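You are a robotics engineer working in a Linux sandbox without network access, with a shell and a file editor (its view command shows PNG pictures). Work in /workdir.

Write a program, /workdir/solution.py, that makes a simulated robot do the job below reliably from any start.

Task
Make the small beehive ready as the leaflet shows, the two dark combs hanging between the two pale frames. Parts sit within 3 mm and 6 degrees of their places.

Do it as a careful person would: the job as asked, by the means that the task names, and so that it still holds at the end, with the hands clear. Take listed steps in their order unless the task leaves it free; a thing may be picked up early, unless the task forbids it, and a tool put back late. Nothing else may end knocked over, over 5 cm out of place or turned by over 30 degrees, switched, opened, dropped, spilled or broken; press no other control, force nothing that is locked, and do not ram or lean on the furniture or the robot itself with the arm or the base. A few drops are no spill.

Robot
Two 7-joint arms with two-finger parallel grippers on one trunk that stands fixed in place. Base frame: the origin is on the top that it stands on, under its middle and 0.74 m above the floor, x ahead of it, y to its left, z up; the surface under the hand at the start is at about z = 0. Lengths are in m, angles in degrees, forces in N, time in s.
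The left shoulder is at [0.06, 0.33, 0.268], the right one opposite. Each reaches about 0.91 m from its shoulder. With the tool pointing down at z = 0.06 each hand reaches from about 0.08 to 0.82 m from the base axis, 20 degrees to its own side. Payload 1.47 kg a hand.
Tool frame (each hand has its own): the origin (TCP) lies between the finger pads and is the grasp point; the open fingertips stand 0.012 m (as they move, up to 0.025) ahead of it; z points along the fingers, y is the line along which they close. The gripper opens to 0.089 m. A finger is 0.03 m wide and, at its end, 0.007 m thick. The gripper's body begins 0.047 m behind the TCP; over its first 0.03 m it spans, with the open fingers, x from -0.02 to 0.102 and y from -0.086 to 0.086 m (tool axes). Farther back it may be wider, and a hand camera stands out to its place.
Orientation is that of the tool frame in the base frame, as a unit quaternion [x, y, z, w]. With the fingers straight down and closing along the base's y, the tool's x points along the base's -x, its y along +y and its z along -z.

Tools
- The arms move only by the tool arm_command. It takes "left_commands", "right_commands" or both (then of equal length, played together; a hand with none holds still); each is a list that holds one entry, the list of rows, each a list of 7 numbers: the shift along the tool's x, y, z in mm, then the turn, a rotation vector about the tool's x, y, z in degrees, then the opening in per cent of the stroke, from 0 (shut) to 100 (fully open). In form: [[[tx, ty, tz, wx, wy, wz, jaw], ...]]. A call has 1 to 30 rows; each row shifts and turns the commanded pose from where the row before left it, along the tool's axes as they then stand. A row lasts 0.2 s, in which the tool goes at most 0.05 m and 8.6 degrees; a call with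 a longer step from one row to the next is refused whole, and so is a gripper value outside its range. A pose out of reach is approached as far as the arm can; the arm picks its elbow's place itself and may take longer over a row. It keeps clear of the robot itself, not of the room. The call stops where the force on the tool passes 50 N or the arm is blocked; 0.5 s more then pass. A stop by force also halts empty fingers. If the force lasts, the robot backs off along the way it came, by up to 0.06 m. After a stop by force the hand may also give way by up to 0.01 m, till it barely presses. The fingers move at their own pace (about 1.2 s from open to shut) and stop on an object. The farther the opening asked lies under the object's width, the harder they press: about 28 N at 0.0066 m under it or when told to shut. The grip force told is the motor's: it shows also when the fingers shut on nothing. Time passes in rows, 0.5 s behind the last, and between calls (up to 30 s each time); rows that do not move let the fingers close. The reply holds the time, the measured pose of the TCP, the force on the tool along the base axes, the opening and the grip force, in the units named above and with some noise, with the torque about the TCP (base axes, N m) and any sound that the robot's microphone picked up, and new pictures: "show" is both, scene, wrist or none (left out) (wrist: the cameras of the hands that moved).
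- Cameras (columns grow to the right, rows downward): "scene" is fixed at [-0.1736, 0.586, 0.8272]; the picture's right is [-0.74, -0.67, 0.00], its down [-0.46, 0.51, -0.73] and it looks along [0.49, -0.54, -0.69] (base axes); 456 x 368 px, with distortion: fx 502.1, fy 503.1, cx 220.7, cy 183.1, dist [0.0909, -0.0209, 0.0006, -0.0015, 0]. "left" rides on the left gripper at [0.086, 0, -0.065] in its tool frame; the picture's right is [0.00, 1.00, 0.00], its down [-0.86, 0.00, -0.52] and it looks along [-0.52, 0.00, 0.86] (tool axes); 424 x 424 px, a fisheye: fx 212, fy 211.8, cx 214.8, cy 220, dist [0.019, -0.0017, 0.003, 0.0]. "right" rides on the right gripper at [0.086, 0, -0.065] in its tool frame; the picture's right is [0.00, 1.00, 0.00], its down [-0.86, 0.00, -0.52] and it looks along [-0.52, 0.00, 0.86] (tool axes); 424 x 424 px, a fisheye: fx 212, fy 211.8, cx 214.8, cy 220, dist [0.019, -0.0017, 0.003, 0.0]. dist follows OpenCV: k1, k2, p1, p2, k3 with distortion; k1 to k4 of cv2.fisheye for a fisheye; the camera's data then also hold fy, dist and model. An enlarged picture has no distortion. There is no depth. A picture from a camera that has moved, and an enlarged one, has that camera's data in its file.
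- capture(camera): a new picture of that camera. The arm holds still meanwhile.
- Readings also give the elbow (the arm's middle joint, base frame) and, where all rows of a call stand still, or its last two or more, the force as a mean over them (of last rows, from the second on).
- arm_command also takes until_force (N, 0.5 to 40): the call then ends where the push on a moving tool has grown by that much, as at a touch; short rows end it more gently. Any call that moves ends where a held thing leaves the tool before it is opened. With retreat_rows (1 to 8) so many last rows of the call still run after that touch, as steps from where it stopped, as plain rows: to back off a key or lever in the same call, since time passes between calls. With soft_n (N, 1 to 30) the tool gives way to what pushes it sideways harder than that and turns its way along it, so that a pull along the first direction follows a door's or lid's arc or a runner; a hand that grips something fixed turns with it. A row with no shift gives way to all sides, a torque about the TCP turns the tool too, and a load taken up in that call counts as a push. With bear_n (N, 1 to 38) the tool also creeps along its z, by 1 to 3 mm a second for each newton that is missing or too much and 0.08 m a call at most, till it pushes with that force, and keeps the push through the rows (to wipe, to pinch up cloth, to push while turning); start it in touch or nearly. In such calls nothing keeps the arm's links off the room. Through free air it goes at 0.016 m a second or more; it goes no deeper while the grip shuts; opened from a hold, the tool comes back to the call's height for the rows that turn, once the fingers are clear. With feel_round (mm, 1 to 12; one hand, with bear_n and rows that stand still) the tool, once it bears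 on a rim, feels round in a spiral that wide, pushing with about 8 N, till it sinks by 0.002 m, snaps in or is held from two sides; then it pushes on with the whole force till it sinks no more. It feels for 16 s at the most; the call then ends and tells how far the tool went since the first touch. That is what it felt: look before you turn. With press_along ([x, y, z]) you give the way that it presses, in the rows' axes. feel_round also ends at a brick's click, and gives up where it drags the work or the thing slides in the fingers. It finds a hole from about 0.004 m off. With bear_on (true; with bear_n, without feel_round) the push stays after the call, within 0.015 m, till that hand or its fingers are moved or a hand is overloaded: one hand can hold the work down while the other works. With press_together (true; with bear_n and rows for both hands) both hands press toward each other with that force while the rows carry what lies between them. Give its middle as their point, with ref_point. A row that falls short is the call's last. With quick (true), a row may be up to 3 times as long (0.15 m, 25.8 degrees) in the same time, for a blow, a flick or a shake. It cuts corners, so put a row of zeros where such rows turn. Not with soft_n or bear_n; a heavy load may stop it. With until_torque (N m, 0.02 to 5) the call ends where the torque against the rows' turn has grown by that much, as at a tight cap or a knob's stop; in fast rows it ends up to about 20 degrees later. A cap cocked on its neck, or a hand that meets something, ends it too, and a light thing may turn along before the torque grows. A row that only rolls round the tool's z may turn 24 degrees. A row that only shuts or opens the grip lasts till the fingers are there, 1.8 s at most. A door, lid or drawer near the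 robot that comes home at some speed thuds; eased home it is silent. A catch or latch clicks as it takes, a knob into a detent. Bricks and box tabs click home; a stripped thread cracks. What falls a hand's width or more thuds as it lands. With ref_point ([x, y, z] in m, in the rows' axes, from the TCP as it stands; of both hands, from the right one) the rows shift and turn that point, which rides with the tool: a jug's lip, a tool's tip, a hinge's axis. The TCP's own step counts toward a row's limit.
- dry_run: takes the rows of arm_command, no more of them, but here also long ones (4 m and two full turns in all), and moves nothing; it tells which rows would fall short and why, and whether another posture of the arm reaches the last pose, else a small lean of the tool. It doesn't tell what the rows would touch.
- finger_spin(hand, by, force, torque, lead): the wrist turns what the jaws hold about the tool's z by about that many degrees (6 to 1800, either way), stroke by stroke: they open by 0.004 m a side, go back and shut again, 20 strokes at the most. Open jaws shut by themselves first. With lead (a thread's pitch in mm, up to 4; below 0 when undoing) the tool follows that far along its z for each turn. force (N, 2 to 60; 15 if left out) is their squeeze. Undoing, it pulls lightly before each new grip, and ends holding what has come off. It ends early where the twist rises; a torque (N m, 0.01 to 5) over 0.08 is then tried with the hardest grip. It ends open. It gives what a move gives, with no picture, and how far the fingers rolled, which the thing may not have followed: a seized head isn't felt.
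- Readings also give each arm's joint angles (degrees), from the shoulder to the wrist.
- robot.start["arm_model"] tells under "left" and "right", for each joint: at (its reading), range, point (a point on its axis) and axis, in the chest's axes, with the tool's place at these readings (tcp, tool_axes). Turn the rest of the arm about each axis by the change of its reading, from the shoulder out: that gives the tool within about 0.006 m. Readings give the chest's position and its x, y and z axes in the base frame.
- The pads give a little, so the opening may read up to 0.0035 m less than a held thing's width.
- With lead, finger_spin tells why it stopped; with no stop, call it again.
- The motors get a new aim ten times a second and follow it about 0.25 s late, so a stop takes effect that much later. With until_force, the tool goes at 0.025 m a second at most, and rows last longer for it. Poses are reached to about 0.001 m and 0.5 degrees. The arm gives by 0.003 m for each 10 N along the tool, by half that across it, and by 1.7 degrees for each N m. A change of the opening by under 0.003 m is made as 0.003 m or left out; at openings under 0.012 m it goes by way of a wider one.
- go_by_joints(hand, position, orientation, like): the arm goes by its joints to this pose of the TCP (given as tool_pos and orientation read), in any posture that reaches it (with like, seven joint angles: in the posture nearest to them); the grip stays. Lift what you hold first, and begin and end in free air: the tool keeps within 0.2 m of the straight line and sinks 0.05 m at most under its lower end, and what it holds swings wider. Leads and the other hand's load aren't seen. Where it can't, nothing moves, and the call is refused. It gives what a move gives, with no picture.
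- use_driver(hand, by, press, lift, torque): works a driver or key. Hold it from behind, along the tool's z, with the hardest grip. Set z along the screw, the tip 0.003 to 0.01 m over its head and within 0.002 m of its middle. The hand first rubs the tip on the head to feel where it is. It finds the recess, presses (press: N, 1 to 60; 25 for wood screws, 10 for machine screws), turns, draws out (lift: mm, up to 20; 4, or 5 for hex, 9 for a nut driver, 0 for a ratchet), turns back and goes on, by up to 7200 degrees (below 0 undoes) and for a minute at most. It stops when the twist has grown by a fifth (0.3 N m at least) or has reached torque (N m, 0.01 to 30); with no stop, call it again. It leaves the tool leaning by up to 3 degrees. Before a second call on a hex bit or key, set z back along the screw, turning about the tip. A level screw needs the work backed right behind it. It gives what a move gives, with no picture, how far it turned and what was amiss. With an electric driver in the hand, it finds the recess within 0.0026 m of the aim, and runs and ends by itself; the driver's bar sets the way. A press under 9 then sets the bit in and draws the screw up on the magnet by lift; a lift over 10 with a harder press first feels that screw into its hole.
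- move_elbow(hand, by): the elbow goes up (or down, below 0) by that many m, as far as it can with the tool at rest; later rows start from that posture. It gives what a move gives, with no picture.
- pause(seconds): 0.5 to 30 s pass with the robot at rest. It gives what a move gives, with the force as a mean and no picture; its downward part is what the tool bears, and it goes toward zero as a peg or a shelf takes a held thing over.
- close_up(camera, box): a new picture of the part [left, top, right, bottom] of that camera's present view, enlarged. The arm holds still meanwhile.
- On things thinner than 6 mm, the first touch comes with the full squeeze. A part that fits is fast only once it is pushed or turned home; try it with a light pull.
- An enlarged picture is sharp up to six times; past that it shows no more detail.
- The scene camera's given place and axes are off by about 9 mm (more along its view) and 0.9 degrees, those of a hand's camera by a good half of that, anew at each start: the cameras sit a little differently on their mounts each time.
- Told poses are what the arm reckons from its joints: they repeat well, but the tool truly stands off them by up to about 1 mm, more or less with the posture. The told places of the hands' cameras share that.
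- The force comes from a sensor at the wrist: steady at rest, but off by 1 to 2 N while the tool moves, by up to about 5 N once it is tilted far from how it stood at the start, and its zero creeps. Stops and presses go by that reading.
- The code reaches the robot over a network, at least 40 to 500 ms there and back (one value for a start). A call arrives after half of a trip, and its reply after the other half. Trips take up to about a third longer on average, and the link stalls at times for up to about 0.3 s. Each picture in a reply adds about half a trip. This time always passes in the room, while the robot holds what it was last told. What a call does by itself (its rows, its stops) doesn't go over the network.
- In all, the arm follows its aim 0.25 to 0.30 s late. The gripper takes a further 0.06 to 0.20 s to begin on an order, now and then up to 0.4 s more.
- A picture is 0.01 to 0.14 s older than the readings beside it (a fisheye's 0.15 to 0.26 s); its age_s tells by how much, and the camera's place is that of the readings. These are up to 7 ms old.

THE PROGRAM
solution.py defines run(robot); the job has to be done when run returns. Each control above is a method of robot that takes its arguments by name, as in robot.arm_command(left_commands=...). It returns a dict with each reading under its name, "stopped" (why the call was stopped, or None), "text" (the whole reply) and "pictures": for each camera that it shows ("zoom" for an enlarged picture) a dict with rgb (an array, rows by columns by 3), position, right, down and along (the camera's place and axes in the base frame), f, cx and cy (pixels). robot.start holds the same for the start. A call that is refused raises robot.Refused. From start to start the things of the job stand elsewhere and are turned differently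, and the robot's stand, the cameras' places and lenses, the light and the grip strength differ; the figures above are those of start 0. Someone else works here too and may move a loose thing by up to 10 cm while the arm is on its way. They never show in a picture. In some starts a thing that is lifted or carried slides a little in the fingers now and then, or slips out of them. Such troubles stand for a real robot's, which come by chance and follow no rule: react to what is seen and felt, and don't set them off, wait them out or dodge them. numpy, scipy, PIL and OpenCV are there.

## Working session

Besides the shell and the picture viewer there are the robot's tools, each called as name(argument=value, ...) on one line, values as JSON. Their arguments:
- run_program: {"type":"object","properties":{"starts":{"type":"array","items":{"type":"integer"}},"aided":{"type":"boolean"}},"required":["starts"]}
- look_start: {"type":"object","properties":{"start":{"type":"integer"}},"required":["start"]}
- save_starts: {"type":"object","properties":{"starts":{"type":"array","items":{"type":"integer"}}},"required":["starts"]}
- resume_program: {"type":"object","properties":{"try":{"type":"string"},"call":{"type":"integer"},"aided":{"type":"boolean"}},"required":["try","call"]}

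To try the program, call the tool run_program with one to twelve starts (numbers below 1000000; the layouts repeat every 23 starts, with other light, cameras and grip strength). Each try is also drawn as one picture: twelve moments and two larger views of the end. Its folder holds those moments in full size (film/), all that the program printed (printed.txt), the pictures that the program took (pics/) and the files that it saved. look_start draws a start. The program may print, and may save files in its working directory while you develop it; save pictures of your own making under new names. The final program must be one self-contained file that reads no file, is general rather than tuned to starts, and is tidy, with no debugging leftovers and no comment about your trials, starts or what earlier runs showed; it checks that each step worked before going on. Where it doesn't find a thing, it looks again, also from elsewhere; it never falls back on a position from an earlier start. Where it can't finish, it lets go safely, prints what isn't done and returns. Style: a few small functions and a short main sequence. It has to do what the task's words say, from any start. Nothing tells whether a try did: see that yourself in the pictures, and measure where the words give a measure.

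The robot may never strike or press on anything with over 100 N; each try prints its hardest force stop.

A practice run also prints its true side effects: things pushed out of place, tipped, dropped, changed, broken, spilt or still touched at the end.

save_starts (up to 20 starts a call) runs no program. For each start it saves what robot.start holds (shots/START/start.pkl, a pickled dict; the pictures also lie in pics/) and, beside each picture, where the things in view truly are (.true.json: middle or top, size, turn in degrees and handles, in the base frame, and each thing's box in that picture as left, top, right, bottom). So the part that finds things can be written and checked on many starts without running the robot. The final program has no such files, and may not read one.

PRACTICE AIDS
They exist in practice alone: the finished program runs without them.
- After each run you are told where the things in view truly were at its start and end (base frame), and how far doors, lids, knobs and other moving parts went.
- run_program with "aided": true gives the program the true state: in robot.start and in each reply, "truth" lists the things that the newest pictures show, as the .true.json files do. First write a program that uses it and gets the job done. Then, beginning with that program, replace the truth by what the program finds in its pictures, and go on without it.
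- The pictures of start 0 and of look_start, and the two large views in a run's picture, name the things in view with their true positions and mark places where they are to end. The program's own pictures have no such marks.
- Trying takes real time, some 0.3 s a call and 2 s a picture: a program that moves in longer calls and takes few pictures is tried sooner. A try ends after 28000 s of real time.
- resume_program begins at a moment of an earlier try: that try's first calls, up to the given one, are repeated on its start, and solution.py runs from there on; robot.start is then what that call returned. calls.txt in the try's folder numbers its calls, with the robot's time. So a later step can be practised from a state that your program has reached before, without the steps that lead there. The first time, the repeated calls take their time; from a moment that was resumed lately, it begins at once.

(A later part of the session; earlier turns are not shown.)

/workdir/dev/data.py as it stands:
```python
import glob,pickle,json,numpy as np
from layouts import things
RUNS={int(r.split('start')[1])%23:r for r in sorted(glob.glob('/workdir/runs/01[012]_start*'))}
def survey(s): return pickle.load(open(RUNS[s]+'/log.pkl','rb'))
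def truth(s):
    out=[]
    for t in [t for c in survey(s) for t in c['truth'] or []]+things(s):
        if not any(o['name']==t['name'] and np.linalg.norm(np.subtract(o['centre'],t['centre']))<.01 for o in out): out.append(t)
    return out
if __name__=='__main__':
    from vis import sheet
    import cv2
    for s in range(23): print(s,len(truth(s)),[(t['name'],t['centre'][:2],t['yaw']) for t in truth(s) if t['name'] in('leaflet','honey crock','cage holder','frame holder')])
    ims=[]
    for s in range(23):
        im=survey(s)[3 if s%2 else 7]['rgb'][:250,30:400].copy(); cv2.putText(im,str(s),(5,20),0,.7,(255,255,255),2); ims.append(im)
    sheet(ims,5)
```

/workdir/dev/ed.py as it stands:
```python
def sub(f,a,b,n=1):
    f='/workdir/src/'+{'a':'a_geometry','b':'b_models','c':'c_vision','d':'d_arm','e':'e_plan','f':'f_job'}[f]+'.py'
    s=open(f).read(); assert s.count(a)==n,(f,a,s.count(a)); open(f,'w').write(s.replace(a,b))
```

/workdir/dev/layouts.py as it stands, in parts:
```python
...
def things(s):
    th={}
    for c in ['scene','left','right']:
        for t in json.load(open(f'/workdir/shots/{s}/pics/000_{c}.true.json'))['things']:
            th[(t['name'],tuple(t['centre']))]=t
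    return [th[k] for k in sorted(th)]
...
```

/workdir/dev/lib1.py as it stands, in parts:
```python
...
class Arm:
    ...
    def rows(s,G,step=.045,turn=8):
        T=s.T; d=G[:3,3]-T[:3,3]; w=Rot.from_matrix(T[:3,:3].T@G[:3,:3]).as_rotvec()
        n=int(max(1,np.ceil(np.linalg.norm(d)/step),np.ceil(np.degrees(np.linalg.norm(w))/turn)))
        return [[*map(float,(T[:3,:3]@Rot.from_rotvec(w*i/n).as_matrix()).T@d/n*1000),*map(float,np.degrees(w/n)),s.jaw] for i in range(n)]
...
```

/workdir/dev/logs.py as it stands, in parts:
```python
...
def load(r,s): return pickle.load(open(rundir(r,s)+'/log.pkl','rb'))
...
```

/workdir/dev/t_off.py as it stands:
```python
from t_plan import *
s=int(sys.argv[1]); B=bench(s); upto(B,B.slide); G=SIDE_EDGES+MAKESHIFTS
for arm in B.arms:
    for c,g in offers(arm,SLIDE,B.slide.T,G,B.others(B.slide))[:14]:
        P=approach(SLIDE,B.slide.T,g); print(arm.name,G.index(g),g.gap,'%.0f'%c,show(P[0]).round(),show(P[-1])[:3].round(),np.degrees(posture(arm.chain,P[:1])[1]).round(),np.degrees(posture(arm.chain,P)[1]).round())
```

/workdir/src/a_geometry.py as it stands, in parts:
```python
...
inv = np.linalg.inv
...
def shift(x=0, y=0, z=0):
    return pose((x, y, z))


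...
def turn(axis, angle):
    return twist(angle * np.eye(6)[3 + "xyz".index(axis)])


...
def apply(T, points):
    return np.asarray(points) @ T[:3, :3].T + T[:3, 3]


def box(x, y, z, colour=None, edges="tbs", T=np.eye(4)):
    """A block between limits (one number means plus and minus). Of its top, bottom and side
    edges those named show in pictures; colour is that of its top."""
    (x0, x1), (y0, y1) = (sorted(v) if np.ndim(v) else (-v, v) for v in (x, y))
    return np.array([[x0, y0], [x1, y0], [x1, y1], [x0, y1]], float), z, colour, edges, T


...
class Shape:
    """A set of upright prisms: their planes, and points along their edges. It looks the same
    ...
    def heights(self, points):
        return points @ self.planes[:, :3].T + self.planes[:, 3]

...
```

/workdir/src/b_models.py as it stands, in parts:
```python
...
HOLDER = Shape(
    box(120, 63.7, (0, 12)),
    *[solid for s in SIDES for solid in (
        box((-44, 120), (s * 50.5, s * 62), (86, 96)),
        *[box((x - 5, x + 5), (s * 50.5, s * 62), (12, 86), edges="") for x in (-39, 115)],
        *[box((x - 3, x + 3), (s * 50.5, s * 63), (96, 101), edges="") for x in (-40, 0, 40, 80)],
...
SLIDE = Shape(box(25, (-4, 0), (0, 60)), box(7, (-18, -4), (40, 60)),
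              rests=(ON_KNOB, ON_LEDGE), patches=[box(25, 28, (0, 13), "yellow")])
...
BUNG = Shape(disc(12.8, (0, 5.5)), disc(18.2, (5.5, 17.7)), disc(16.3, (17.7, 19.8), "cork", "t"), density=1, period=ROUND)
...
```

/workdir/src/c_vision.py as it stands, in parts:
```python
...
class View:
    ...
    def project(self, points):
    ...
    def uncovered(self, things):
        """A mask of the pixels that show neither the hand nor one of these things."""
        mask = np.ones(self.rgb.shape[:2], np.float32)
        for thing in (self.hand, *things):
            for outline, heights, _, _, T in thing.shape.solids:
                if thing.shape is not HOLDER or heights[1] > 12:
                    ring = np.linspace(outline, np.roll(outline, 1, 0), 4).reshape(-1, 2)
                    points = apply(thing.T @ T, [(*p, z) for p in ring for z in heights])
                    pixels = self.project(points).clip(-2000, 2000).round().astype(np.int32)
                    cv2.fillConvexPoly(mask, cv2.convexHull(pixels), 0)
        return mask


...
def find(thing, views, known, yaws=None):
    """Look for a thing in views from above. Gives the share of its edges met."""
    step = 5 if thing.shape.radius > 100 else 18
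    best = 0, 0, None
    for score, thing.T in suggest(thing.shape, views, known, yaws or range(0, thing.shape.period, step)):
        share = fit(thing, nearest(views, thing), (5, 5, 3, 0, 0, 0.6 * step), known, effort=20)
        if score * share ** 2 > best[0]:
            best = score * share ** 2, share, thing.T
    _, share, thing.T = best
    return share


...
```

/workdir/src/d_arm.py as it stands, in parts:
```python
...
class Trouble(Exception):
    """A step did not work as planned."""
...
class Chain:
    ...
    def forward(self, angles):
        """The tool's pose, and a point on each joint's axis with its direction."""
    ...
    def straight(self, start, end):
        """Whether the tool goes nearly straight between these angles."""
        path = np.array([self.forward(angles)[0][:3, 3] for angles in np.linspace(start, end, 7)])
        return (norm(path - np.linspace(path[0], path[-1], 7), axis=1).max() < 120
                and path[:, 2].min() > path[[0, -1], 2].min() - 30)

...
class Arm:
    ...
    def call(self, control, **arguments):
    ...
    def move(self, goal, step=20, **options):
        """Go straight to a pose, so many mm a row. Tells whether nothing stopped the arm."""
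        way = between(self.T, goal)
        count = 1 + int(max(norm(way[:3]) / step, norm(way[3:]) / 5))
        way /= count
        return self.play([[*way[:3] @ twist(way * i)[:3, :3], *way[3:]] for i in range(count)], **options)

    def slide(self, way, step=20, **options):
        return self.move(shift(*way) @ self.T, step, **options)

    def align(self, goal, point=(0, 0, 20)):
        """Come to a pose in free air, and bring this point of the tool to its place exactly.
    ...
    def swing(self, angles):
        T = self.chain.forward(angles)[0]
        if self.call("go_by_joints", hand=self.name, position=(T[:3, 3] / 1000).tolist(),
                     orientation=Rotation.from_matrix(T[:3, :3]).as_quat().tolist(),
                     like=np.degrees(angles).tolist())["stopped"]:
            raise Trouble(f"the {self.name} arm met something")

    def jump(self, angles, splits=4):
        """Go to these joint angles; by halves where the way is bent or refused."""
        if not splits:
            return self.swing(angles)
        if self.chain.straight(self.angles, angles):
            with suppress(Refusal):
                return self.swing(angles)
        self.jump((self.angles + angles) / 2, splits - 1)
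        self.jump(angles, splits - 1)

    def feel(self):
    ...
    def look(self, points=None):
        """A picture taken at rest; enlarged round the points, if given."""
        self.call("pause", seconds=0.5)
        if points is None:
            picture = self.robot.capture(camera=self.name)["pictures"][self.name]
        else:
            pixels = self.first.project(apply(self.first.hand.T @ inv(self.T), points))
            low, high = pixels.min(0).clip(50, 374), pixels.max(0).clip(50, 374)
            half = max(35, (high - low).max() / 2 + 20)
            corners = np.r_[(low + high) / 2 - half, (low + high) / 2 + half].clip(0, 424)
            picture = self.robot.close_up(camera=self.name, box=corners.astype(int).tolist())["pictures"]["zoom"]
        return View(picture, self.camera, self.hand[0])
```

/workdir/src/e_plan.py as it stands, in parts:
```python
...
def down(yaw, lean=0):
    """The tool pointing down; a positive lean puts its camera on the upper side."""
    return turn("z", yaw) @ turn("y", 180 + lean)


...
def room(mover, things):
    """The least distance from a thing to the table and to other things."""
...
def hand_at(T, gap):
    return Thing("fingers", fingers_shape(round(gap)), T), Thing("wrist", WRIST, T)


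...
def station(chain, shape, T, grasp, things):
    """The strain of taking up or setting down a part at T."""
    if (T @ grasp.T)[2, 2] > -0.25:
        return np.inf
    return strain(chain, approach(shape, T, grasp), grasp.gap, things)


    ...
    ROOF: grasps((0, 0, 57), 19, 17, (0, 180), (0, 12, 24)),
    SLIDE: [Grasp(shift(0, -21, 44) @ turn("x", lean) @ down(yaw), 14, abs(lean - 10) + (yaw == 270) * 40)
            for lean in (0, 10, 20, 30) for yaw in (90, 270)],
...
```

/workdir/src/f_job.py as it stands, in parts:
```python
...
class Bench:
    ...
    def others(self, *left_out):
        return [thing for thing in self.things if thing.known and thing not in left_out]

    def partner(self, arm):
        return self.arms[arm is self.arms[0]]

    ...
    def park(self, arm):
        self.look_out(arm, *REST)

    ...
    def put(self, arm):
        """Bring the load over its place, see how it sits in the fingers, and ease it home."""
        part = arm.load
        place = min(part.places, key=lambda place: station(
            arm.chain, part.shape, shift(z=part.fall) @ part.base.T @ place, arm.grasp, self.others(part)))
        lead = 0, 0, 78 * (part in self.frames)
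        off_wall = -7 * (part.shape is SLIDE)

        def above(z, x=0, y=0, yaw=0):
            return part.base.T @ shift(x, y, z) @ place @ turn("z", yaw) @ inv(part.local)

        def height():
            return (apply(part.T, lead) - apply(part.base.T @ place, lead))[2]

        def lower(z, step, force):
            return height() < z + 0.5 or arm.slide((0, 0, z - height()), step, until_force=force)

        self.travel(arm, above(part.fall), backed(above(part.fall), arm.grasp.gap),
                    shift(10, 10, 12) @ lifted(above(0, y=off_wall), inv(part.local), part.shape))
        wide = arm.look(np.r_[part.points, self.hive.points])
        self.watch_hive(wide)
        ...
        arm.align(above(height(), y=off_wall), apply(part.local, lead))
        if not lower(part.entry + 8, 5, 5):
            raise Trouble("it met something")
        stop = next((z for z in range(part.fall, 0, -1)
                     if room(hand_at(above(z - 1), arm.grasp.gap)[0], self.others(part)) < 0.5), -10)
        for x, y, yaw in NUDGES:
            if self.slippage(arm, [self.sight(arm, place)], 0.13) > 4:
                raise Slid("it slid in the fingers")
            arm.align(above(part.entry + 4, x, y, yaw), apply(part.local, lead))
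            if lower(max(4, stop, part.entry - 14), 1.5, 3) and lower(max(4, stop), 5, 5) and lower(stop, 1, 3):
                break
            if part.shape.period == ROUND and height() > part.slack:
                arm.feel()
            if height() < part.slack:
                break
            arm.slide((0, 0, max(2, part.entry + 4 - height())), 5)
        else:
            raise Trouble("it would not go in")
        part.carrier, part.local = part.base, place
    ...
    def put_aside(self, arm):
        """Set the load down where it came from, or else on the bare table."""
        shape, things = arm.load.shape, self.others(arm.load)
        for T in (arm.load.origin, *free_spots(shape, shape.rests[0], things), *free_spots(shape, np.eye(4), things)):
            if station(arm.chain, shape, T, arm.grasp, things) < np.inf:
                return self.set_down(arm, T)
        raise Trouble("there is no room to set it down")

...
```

View /workdir/start0/pics/000_scene.png

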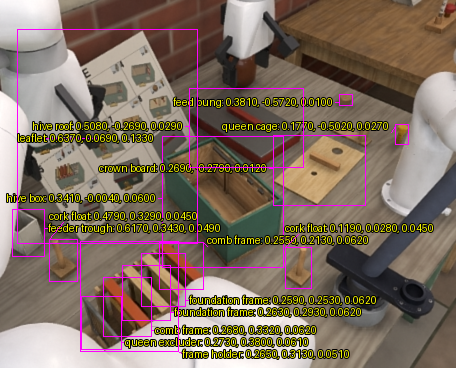

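```bash
cd /workdir; cp -r src old/src_025; cd dev; cat tune2.py tune.py core.py ev.py lg; cat > /tmp/e1.py <<'EOF'
from ed import sub
sub('d','''        if not splits:
            return self.swing(angles)
        if self.chain.straight(self.angles, angles):
            with suppress(Refusal):
                return self.swing(angles)
        self.jump((self.angles + angles) / 2, splits - 1)
        self.jump(angles, splits - 1)
''','''        if not splits or self.chain.straight(self.angles, angles):
            with suppress(Refusal):
                return self.swing(angles)
        if splits:
            self.jump((self.angles + angles) / 2, splits - 1)
            self.jump(angles, splits - 1)
        elif not self.move(self.chain.forward(angles)[0]):
            raise Trouble(f"the {self.name} arm met something")
''')
sub('d','by halves where the way is bent or refused."""','by halves where the way is bent or refused, at last by rows."""')
sub('d','''        """A picture taken at rest; enlarged round the points, if given."""
        self.call("pause", seconds=0.5)
        if points is None:
            picture = self.robot.capture(camera=self.name)["pictures"][self.name]
        else:
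            pixels = self.first.project(apply(self.first.hand.T @ inv(self.T), points))
            low, high = pixels.min(0).clip(50, 374), pixels.max(0).clip(50, 374)
            half = max(35, (high - low).max() / 2 + 20)
            corners''','''        """A picture taken at rest; enlarged round the points, if they fill only a part of it."""
        self.call("pause", seconds=0.5)
        half = np.inf
        if points is not None:
            pixels = self.first.project(apply(self.first.hand.T @ inv(self.T), points))
            low, high = pixels.min(0).clip(50, 374), pixels.max(0).clip(50, 374)
            half = max(35, (high - low).max() / 2 + 20)
        if half > 170:
            picture = self.robot.capture(camera=self.name)["pictures"][self.name]
        else:
            corners''')
sub('e','''    if (T @ grasp.T)[2, 2] > -0.25:
        return np.inf
''','''    if (T @ grasp.T)[2, 2] > -0.25 or room(hand_at(T @ grasp.T, grasp.width)[0], things) < -1:
        return np.inf
''')
sub('f','''        shape, things = arm.load.shape, self.others(arm.load)
        for T in''','''        shape, things = arm.load.shape, self.others(arm.load)
        self.park(self.partner(arm))
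        for T in''')
sub('c','''                if thing.shape is not HOLDER or heights[1] > 12:''','''                if thing.shape not in (HOLDER, BUNG) or heights[1] > 20:''')
sub('c','''"""A mask of the pixels that show neither the hand nor one of these things."""''','''"""A mask of the pixels that show neither the hand nor one of these things,
        but for the low ones that other things may lie on or under."""''')
sub('c','''        if score * share ** 2 > best[0]:''','''        if score * share ** 2 > best[0] and room(thing, known) > -8:''')
sub('f','''        off_wall = -7 * (part.shape is SLIDE)

        def above(z, x=0, y=0, yaw=0):
            return part.base.T @ shift(x, y, z) @ place @ turn("z", yaw) @ inv(part.local)
''','''        off_wall, lean = (-7, 4) if part is self.slide else (0, 0)

        def above(z, x=0, y=0, yaw=0, tilt=0):
            return part.base.T @ shift(x, y, z) @ place @ turn("z", yaw) @ turn("x", tilt) @ inv(part.local)
''')
sub('f','''            return height() < z + 0.5 or arm.slide((0, 0, z - height()), step, until_force=force)
''','''            return height() < z + 0.5 or arm.slide((0, 0, z - height()), step, until_force=force)

        def straighten():
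            return not lean or arm.move(part.T @ turn("x", 1 - lean) @ inv(part.local))
''')
sub('f','''            arm.align(above(part.entry + 4, x, y, yaw), apply(part.local, lead))
            if lower(max(4, stop, part.entry - 14), 1.5, 3) and lower(max(4, stop), 5, 5) and lower(stop, 1, 3):
''','''            arm.align(above(part.entry + 4, x, y, yaw, lean), apply(part.local, lead))
            if (lower(max(4, stop, part.entry - 14), 1.5, 3) and straighten()
                    and lower(max(4, stop), 5, 5) and lower(stop, 1, 3)):
''')
sub('e','shift(0, -21, 44) @ turn("x", lean) @ down(yaw), 14, abs(lean - 10)','shift(0, -22, 44) @ turn("x", lean) @ down(yaw), 14, abs(lean - 10)')
EOF
python3 /tmp/e1.py 2>&1 || PYTHONPATH=. python3 /tmp/e1.py
```

```text
from tune import *
M={
'pale':([8.9,56.5,77.8,8,48],lambda p:Shape(box(p[0],p[1],(p[2],88),'pale'),box(p[3],p[4],(0,p[2])),period=180),[.15,.3,.4,.4,.5]),
'comb':([8.9,56.5,77.8,8,48],lambda p:Shape(box(p[0],p[1],(p[2],88),'pale'),box(p[3],p[4],(0,p[2])),period=180),[.15,.3,.4,.4,.5]),
'float':([18.9,9.8,6,89,5],lambda p:Shape(box(p[0],p[0],(0,p[1]),"cork"),disc(p[2],(p[1],p[3])),disc(p[4],(p[3],90),"cork","t"),period=90),[.2,.3,.1,.3,.15]),
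'bung':([12.5,5.5,18,17.7,16,20],lambda p:Shape(disc(p[0],(0,p[1])),disc(p[2],(p[1],p[3])),disc(p[4],(p[3],p[5]),"cork","t"),density=1,period=ROUND),[.3,.4,.2,.4,.25,.3]),
'cage':([7,38,12,52,10],lambda p:Shape(disc(p[0],(0,p[1])),disc(p[2],(p[1],p[3])),disc(p[4],(p[3],54),"yellow","t"),density=1,period=ROUND),[.3,.5,.2,.4,.25]),
'roof':([135,80,35,133,78,59,9.5],lambda p:Shape(box(p[0],p[1],(p[2],37),"metal"),box(p[3],p[4],(0,p[2])),box(p[5],p[6],(37,57),"red"),period=180),[.3,.3,.4,.5,.5,.4,.25]),
}
for name in sys.argv[1:]:
    p,make,st=M[name]; p=np.array(p,float); C=collect([name],every=3 if name in('pale','comb','float') else 1 if name=='cage' else 2)
    def J(p): e,q=score(C,make(p),False,2); return q-0.1*e
    print(name,score(C,make(p))); best=J(p)
    for rnd in range(2):
        for i in range(len(p)):
            for sg in (1,-1):
                moved=False
                while True:
                    q=p.copy(); q[i]+=sg*st[i]; j=J(q)
                    if j>best+.001: best,p,moved=j,q,True
                    else: break
                if moved: break
    print(name,p,score(C,make(p)),flush=True)
"""cached cases for quick refits"""
from bench import *
import core
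def collect(only,runs=RUNS,every=1):
    out=[]
    for k,(d,L,i,spread,kind,c,t) in enumerate(cases(runs,only)):
        if k%every: continue
        th,V,O,f=mkfit(L,i); fit(th,V,np.minimum(spread,.6),O,f['axes'],25); fit(th,V,spread,O,f['axes'],0)
        for v in V: v.__dict__.pop('ridges',None)
        O=[o for o in O if o.distance_to_box(th.points).min()<100]
        out.append((th,V,O,f['axes'],spread,kind,c,L['views'][f['views'][-1]]['T'][:3,:3],th.T))
    return out
def score(C,shape=None,verbose=True,rounds=2):
    res=collections.defaultdict(list)
    for th,V,O,axes,spread,kind,c,R,T in C:
        t=Thing('x',shape or th.shape,T)
        for _ in range(rounds): q=fit(t,V,spread,O,axes,0)
        res[th.name,kind].append([*(c-t.middle)@R,q])
    if verbose:
      for k in sorted(res):
        a=np.array(res[k]); a=a[~np.isnan(a).any(1)]; print('  %-15s %-6s n=%3d'%(*k,len(a)),'mean',a[:,:3].mean(0).round(1),'sd',a[:,:3].std(0).round(1),'share %.2f min %.2f'%(a[:,3].mean(),a[:,3].min()),flush=True)
    a=np.concatenate(list(res.values())); a=a[~np.isnan(a).any(1)]
    return np.sqrt((a[:,:3]**2).sum(1).mean()).round(2),a[:,3].mean().round(3)
def edges2(self, reach):
        steps = np.arange(-2 * reach - 2, 2 * reach + 3) / 2
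        line = self.pixels[:, None] + self.across[:, None] * steps[:, None]
        tint = sum(sample(self.view.tint, line + k * self.along[:, None]) for k in (-1.5, 0, 1.5)) / 3
        slope = norm((tint[:, 2:] - tint[:, :-2]) * (1, 1.5, 1.5), axis=2)
        strength = strength_of(slope[:, 1:-1]) * ((slope[:, 1:-1] > slope[:, :-2]) & (slope[:, 1:-1] >= slope[:, 2:]))
        linear = np.log(slope + 1e-6) + GAMMA*tint[:, 1:-1, 0]
        before, here, after = linear[:, :-2], linear[:, 1:-1], linear[:, 2:]
        return strength, steps[2:-2] + ((before - after) / np.minimum(before - 2 * here + after, -1e-6) / 4).clip(-1.5,1.5)
if __name__=='__main__':
    C=collect(sys.argv[1:],every=2); print(score(C)); Trace.edges=edges2
    for GAMMA in (1,2): print(GAMMA,score(C))
import glob,sys
for f in sorted(glob.glob('/workdir/src/[a-y]_*.py')): exec(compile(open(f).read(),f,'exec'))
np.set_printoptions(linewidth=200,suppress=True,precision=2)
from PIL import Image
def sheet(ims,cols,out='/workdir/pics/a.png'):
    ims=list(ims); h=max(i.shape[0] for i in ims); w=max(i.shape[1] for i in ims)
    W=np.zeros((h*((len(ims)+cols-1)//cols),w*min(cols,len(ims)),3),np.uint8)
    for n,i in enumerate(ims): W[n//cols*h:n//cols*h+i.shape[0],n%cols*w:n%cols*w+i.shape[1]]=i
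    Image.fromarray(W).save(out)
def overlay(v,things,k=1.5,others=()):
    im=cv2.resize(v.rgb,None,fx=k,fy=k,interpolation=cv2.INTER_CUBIC)
    for t,c in zip(things,[(255,0,255),(0,255,255),(0,0,255)]*9):
        for p in (Trace(t,v,[o for o in (*things,*others) if o is not t]).pixels+.5)*k-.5: cv2.circle(im,tuple((p*16).astype(int)),10,c,-1,cv2.LINE_AA,4)
    return im
def show(T): return np.r_[T[:3,3],Rotation.from_matrix(T[:3,:3]).as_euler('ZYX',degrees=True)].round(2)
from logs import *
import re
def events(r,s):
    L=load(r,s); ev=[]; part=''
    for l in L['lines']:
        if '=====' in l: part=' '.join(re.findall('[a-z]+',l.split('=====')[1]))
        if re.search('TROUBLE|SLIP',l) and 'refused' not in l or re.search(r'STOP (?!row \d+ \(\w+ hand\): touch)',l): ev.append((float(l.split()[0]),part.split()[-1:] ,re.sub(' +',' ',l.strip().split(' ',1)[1])[-110:]))
    last={}
    for v in L['views']:
        for t in v['truth'] or []:
            n=t['name']
            if n in('cork float','comb frame','foundation frame','cherry jar'): continue
            c=np.multiply(t['centre'],1000)
            if n in last and (norm(c-last[n][0])>2.5 or abs(wrap(t['yaw']-last[n][1],360))>2.5) and c[2]<last[n][0][2]+3 and abs(c[2]-last[n][0][2])<10 and (n in('hive box','frame holder','leaflet','cage holder','honey crock') or c[2]<55 and c[2]!=42):
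                ev.append((v['clock'],[],'MOVED %s %s %.0f since %.0f'%(n,(c-last[n][0]).round(),wrap(t['yaw']-last[n][1],360),last[n][2])))
            last[n]=c,t['yaw'],v['clock']
    print('---',s,'end %.0f'%float(L['lines'][-1].split()[0]))
    prev=None
    for t,p,e in sorted(ev,key=lambda e:e[0]):
        if e!=prev: print('%5.0f'%t,*p,e)
        prev=e
if __name__=='__main__':
    r=int(sys.argv[1])
    for s in sys.argv[2:] or sorted(int(d.split('start')[1]) for d in glob.glob('/workdir/runs/%03d_*'%r)): events(r,s)
#!/bin/bash
# lg RUN START FROM TO [pattern-to-drop]
sed 's/  */ /g; s/\[ /[/g; s/ \]/]/g' /workdir/runs/$(printf %03d $1)_start$2/log.txt | awk -v a=$3 -v b=$4 '$1>=a && $1<=b' | grep -Ev "${5:-fit#}" | cut -c1-${W:-140}
Traceback (most recent call last):
  File "/tmp/e1.py", line 1, in <module>
    from ed import sub
ModuleNotFoundError: No module named 'ed'
```

```bash
cd /workdir/dev; export OMP_NUM_THREADS=1; grep -c straighten ../src/f_job.py; cat bench.py | head -40; grep -n "fit#.*slide" ../runs/025_start9/log.txt | cut -c1-150 | head -30
```

```text
2
"""refit logged measurements and compare with the truth"""
from logs import *
import collections
NM={'pale frame':'foundation frame','comb':'comb frame','float':'cork float','roof':'hive roof'}
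def cases(runs,only=None):
    for d in runs:
        L=pickle.load(open(d+'/log.pkl','rb')); last={}; first={}
        for i,f in enumerate(L['fits']):
            last[(f['views'][-1],f['name'])]=i; first.setdefault((f['views'][-1],f['name']),i)
        for (n,name),i in last.items():
            f=L['fits'][first[n,name]]
            if name in('hive','stocked holder','leaflet','cage stand') or len(f['views'])>2 or (only and not any(o in name for o in only)): continue
            if L['views'][n]['picture'].get('model')=='fisheye': continue
            tr=[t for t in L['views'][n]['truth'] or [] if t['name']==NM.get(name,name)]
            if not tr: continue
            sh=globals()[f['shape']]; t=min(tr,key=lambda t:norm(np.multiply(t['centre'],1000)-apply(f['T0'],sh.middle))); c=np.multiply(t['centre'],1000)
            if norm(c-apply(f['T0'],sh.middle))>4: continue
            kind='held' if f['axes'] is not None else 'check' if tuple(f['spread'])==(.6,)*6 else 'take'
            if name=='crown board' and np.allclose(f['spread'][3:5],0): kind='base'
            if name=='feeder trough' and np.allclose(f['spread'][3:5],0): kind='base'
            if kind=='held': kind+='2' if len(f['views'])==2 else '1'
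            g=L['fits'][i]; yield d,L,first[n,name],g['spread'],kind,c,t
def evaluate(runs,only=None,effort=0):
    res=collections.defaultdict(list)
    for d,L,i,spread,kind,c,t in cases(runs,only):
        th,V,O,f=mkfit(L,i)
        fit(th,V,np.minimum(spread,.6),O,f['axes'],25); q=fit(th,V,spread,O,f['axes'],0); T1=th.T
        R=L['views'][f['views'][-1]]['T'][:3,:3]; e1=(c-th.middle)@R; q2=q; e2=e1
        if effort:
            th.T=f['T0']; fit(th,V,spread,O,f['axes'],effort); q2=fit(th,V,spread,O,f['axes'],0); e2=(c-th.middle)@R
        res[th.name,kind].append([*e1,q,*e2,q2])
    for k in sorted(res):
        a=np.array(res[k]); a=a[~np.isnan(a).any(1)]
        print('%-15s %-6s n=%3d'%(*k,len(a)),'mean',a[:,:3].mean(0).round(1),'sd',a[:,:3].std(0).round(1),'share %.2f min %.2f'%(a[:,3].mean(),a[:,3].min()),
              *(('| far mean',a[:,4:7].mean(0).round(1),'sd',a[:,4:7].std(0).round(1),'gain max %.2f'%(a[:,7]-a[:,3]).max(),'n>3mm %d'%(norm(a[:,4:7],axis=1)>3).sum()) if effort else ()),flush=True)
RUNS=sorted(glob.glob('/workdir/runs/025_*'))
if __name__=='__main__': evaluate(RUNS,sys.argv[1:],int(os.environ.get('E',0)))
523: 596.2 fit#284* entrance slide [74] share 0.90 d [-0.5  1.1  1.2 -0.6 -0.8  1.3] at [491.4  76.1   4.9  37.2  -0.3  70.1] 
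525: 599.7 fit#285* entrance slide [75] share 0.93 d [-0.4 -0.1 -1.2  0.6  0.5 -0. ] at [491.1  76.    4.2  37.2  -0.3  70.9] 
526: 599.7 fit#286 entrance slide [75] share 0.95 d [-0.  -0.  -0.   0.2  0.1 -0. ] at [491.   76.    4.3  37.2  -0.3  71.1] 
527: 599.7 fit#287* entrance slide [75] share 0.95 d [-0.4 -0.1 -1.2  0.8  0.7 -0. ] at [491.   76.1   4.4  37.2  -0.2  71.1] 
528: 599.7 fit#288 entrance slide [75] share 0.95 d [-0.  0.  0.  0. -0.  0.] at [491.   76.1   4.4  37.2  -0.3  71.2] 
529: 599.7 fit#289 entrance slide [74, 75] share 0.66 d [ 0.2 -0.1 -0.3 -0.2  0.  -0.1] at [491.3  75.9   3.9  37.1  -0.1  70.9] 
542: 625.3 fit#290* entrance slide [76] share 0.60 d [-0.1 -0.3 -0.8 -0.8 -0.6  0.5] at [ 380.3  -31.7  232.6 -179.7    0.5   31.1] 
544: 628.5 fit#291* entrance slide [77] share 0.63 d [-0.1 -0.4 -0.1 -0.1  0.2 -0.4] at [379.9 -32.1 232.5 179.9   0.3  31.2] 
545: 628.5 fit#292 entrance slide [77] share 0.63 d [-0.  -0.2 -0.   0.1  0.  -0.1] at [379.9 -32.3 232.4 179.8   0.3  31.1] 
546: 628.5 fit#293* entrance slide [77] share 0.64 d [-0.1 -1.1 -0.3  0.2  0.3 -0.4] at [379.9 -32.7 232.3 179.8   0.2  30.9] 
547: 628.5 fit#294 entrance slide [77] share 0.65 d [-0. -0. -0. -0.  0.  0.] at [379.9 -32.8 232.3 179.9   0.2  30.9] 
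548: 628.5 fit#295 entrance slide [76, 77] share 0.59 d [ 0.1  0.3  0.1 -0.  -0.2  0.2] at [380.1 -32.  232.5 180.    0.4  31.1] 
569: 652.4 fit#304* entrance slide [78, 79] share 0.67 d [-0.2 -0.8 -0.3 -0.1 -0.   0. ] at [ 324.2 -244.8  154.7   89.8   -0.     0.2] 
570: 652.4 fit#305 entrance slide [78, 79] share 0.67 d [-0.  -0.  -0.  -0.  -0.1  0. ] at [ 324.2 -244.8  154.7   89.8   -0.     0.2] 
571: 652.4 fit#306* entrance slide [78, 79] share 0.77 d [-1.3 -0.8 -2.4 -0.2 -2.5  0.1] at [ 323.  -244.9  153.5   89.9   -0.1    2.6] 
572: 652.4 fit#307 entrance slide [78, 79] share 0.77 d [-0.1 -0.   0.  -0.  -0.   0. ] at [ 323.  -244.9  153.6   89.9   -0.1    2.6] 
580: 662.0 fit#312* entrance slide [80] share 0.76 d [-0.2  0.1  0.2  0.1 -0.2  0. ] at [ 322.1 -246.6   56.5   89.9    0.2    0.1] 
581: 662.0 fit#313 entrance slide [80] share 0.75 d [-0.1 -0.   0.1  0.  -0.  -0. ] at [ 322.1 -246.6   56.6   89.9    0.2    0.1] 
582: 662.0 fit#314* entrance slide [80] share 0.72 d [-1.1 -0.   0.6  0.4 -0.6  0.3] at [ 322.6 -246.8   57.1   90.1    0.4    0.5] 
583: 662.0 fit#315 entrance slide [80] share 0.73 d [-0.1 -0.   0.   0.  -0.   0. ] at [ 322.6 -246.8   57.1   90.1    0.5    0.5] 
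596: 679.8 fit#320* entrance slide [82] share 0.72 d [ 1.3 -0.1  0.4  0.1  0.9 -0.3] at [ 315.9 -247.2   11.6   89.6   -0.1    1.1] 
597: 679.8 fit#321 entrance slide [82] share 0.75 d [ 0.3 -0.   0.5 -0.   0.1 -0. ] at [ 316.2 -247.3   12.1   89.6   -0.     1.2] 
598: 679.8 fit#322* entrance slide [82] share 0.78 d [ 1.7 -0.2  1.1  0.   1.4 -0.3] at [ 316.1 -247.3   12.5   89.6    0.     1.6] 
599: 679.8 fit#323 entrance slide [82] share 0.77 d [ 0.  0.  0.  0.  0. -0.] at [ 316.1 -247.3   12.5   89.6    0.     1.6] 
```

```bash
cd /workdir/dev; export OMP_NUM_THREADS=1; K=1.1 C=3 python3 logs.py 25 9 288 294 305 307 315 323 && echo ok
```

```text
ok
```

View /workdir/pics/a.png

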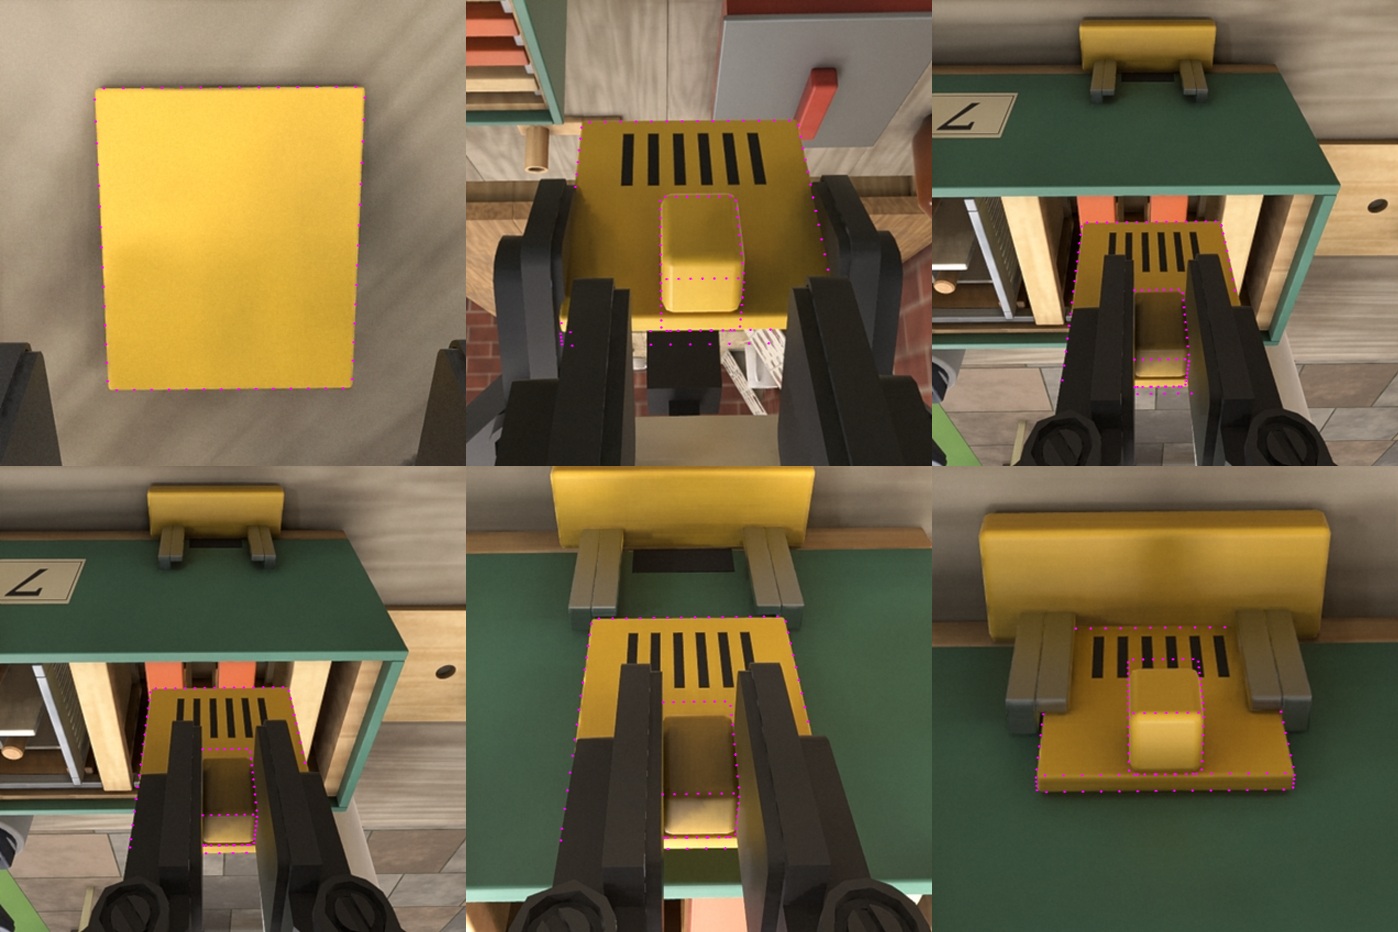

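```bash
cd /workdir/dev; export OMP_NUM_THREADS=1; python3 - <<'EOF'
s=open('tune2.py').read()
s=s.replace("'roof':","""'slide':([25,4,7,18,38,57,1.2,5.2,5,24],lambda p:Shape(box(p[0],(-p[1],0),(0,60)),box(p[2],(-p[3],-p[1]),(p[4],p[5])),*[box((k*p[7]-p[6],k*p[7]+p[6]),(-p[1]-.01,-p[1]),(p[8],p[9])) for k in np.arange(-2.5,3)]),[.2,.3,.2,.5,.6,.6,.1,.1,.6,.6]),
'roof':""",1).replace("1 if name=='cage'","1 if name in('cage','slide')")
open('tune2.py','w').write(s)
EOF
timeout 560 python3 tune2.py slide
```

```text
  entrance slide  check  n= 30 mean [ 0.   0.2 -0.1] sd [0.5 0.5 0.4] share 0.64 min 0.43
  entrance slide  held1  n= 35 mean [ 0.2 -0.1 -0.1] sd [1.3 0.7 0.8] share 0.53 min 0.45
  entrance slide  held2  n= 11 mean [-0.   0.2  0.6] sd [0.8 0.7 0.9] share 0.58 min 0.52
  entrance slide  take   n= 21 mean [ 0.3  0.3 -0.4] sd [0.6 0.6 1. ] share 0.65 min 0.44
slide (np.float64(1.41), np.float64(0.597))
  entrance slide  check  n= 30 mean [ 0.1  0.2 -0.5] sd [0.7 0.5 0.5] share 0.75 min 0.63
  entrance slide  held1  n= 35 mean [ 0.3 -0.1 -0.4] sd [1.  0.6 0.5] share 0.70 min 0.64
  entrance slide  held2  n= 11 mean [0.1 0.2 0.2] sd [0.7 0.7 0.8] share 0.70 min 0.64
  entrance slide  take   n= 21 mean [ 0.3  0.2 -0.7] sd [0.6 0.6 0.9] share 0.77 min 0.66
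slide [25.   3.7  7.  18.  38.  57.   1.3  5.7  5.  24. ] (np.float64(1.32), np.float64(0.729))
```

```bash
cd /workdir/dev; export OMP_NUM_THREADS=1; sed -i "s/'slide':(\[25,4,7,18,38,57,1.2,5.2,5,24\]/'slide':([25,3.7,7,18,38,57,1.3,5.7,5,24]/; s/\[.2,.3,.2,.5,.6,.6,.1,.1,.6,.6\]/[.15,.3,.2,.4,1,1,.1,.1,1,1]/" tune2.py; timeout 560 python3 tune2.py slide | tail -5
```

```text
  entrance slide  check  n= 30 mean [ 0.   0.2 -0.3] sd [0.5 0.5 0.6] share 0.75 min 0.59
  entrance slide  held1  n= 35 mean [ 0.  -0.1 -0. ] sd [1.  0.6 0.5] share 0.73 min 0.69
  entrance slide  held2  n= 11 mean [-0.1  0.2  0.6] sd [0.7 0.7 0.7] share 0.72 min 0.68
  entrance slide  take   n= 21 mean [ 0.1  0.2 -0.6] sd [0.5 0.6 0.8] share 0.77 min 0.65
slide [25.   3.4  6.8 18.  39.  59.   1.3  5.7  5.  23. ] (np.float64(1.19), np.float64(0.746))
```

```bash
cd /workdir/dev; export OMP_NUM_THREADS=1; cat > /tmp/e2.py <<'EOF'
from ed import sub
sub('b','''SLIDE = Shape(box(25, (-4, 0), (0, 60)), box(7, (-18, -4), (40, 60)),
''','''SLIDE = Shape(box(25, (-3.6, 0), (0, 60)), box(6.9, (-18, -3.6), (38.5, 58.5)),
              *[box((x - 1.3, x + 1.3), (-3.61, -3.6), (5, 23.5)) for x in np.arange(-2.5, 3) * 5.7],
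''')
EOF
PYTHONPATH=. python3 /tmp/e2.py; cat t_all.py; timeout 570 python3 t_plan.py 2>&1 | tail -24
```

```text
from t_plan import *
for s in map(int,sys.argv[1:] or range(23)):
    B=bench(s); out=[]
    for p in B.parts:
        goals=[shift(z=p.fall)@p.base.T@q for q in p.places]
        if p is B.slide: c,a,*_=choose_handover(B.arms,p.T,goals[0],B.others(p))
        else: c,a,g,_=choose(B.arms,p.shape,p.T,GRASPS[p.shape],goals,B.others(p))
        out.append('%s%.0f'%(a.name[0],c) if a else '#'+p.name.split()[-1]); p.T=p.base.T@p.places[0]
    print(s,*out,flush=True)
0 39.4 left 10 0 2 [380.    32.12 233.21   0.     0.    30.5 ] 1.0
1 52.2 left 4 12 2 [380.    22.26 226.53   0.     0.    16.5 ] 1.5
2 27.4 right 10 0 2 [380.   -32.12 233.21 180.     0.    30.5 ] 1.6
3 71.0 right 10 0 0 [380.   -35.2  236.15 180.     0.    35.5 ] 1.8
4 136.6 left 8 36.0 1 [380.    30.15 231.58   0.     0.    27.5 ] 0.8
5 27.4 left 10 0 2 [380.    32.12 233.21   0.     0.    30.5 ] 0.9
6 inf 0.4
7 inf 0.2
8 39.2 left 10 0 2 [380.    32.12 233.21   0.     0.    30.5 ] 1.4
9 30.6 right 10 0 2 [380.   -32.12 233.21 180.     0.    30.5 ] 1.7
10 27.4 left 10 0 2 [380.    32.12 233.21   0.     0.    30.5 ] 1.2
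11 34.1 left 10 0 2 [380.    32.12 233.21   0.     0.    30.5 ] 0.8
12 36.1 left 10 0 2 [380.    32.12 233.21   0.     0.    30.5 ] 1.4
13 27.4 left 10 0 2 [380.    32.12 233.21   0.     0.    30.5 ] 1.3
14 42.1 left 10 0 2 [380.    32.12 233.21   0.     0.    30.5 ] 1.1
15 164.5 left 8 36.0 0 [380.    41.47 244.21   0.     0.    47.5 ] 0.7
16 40.6 left 5 24 2 [380.    26.68 229.1    0.     0.    22.5 ] 0.5
17 300.6 left 10 0 0 [380.    35.2  236.15   0.     0.    35.5 ] 1.1
18 55.6 right 10 0 0 [380.   -35.2  236.15 180.     0.    35.5 ] 1.3
19 33.0 left 3 0 4 [359.73  35.11 242.78  30.     0.    45.5 ] 0.9
20 inf 0.2
21 inf 0.4
22 inf 0.6
```

```bash
cd /workdir/dev; export OMP_NUM_THREADS=1; cat t_rel.py; timeout 570 python3 t_rel.py 6 7 20 21 22 2>&1 | tail; python3 t_off.py 20 | head -20
```

```text
from t_plan import *
print([t for t in truth(20) if 'slide' in t['name']])
for s in map(int,sys.argv[1:]):
    B=bench(s); upto(B,B.slide); p=B.slide; things=B.others(p); G=B.hive.T@p.places[0]; t0=time.time()
    c,g,*_=choose_handover(B.arms,p.T,G,things); print(s,'direct %.0f'%c,'%.0fs'%(time.time()-t0),end=' ')
    spots = [T for T in free_spots(SLIDE, ON_KNOB, things) if all(offers(arm, SLIDE, T, SIDE_EDGES[:7], things) for arm in B.arms)]
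    print(len(spots),'%.0fs'%(time.time()-t0),end=' ')
    A=SIDE_EDGES + MAKESHIFTS
    c,arm,grasp,spot=choose(B.arms, SLIDE, p.T, A, spots, things); print('relay %.0f'%c,'%.0fs'%(time.time()-t0),end=' ')
    if arm:
        print(arm.name,A.index(grasp),show(spot)[:4].round(),end=' '); c,g,*_=choose_handover(B.arms,spot,G,things); print('then %.0f'%c,g and g.name,end='')
    print(flush=True)
[{'name': 'entrance slide', 'centre': [0.229, 0.199, 0.008], 'size': [0.05, 0.018, 0.06], 'yaw': -62.0, 'tilt': 87, 'foot_top_z': [-0.002, 0.019]}]
6 direct inf 0s 30 4s relay 176 5s left 50 [339.   0.   4.  90.] then 93 left
7 direct inf 0s 10 2s relay 221 3s left 70 [ 280. -361.    4.  180.] then 69 left
20 direct inf 0s 25 3s relay inf 3s 
21 direct inf 0s 13 2s relay 19 3s left 17 [310.  91.   4.   0.] then 93 right
22 direct inf 1s 13 3s relay 182 5s left 55 [520. 181.   4.   0.] then 148 right
```

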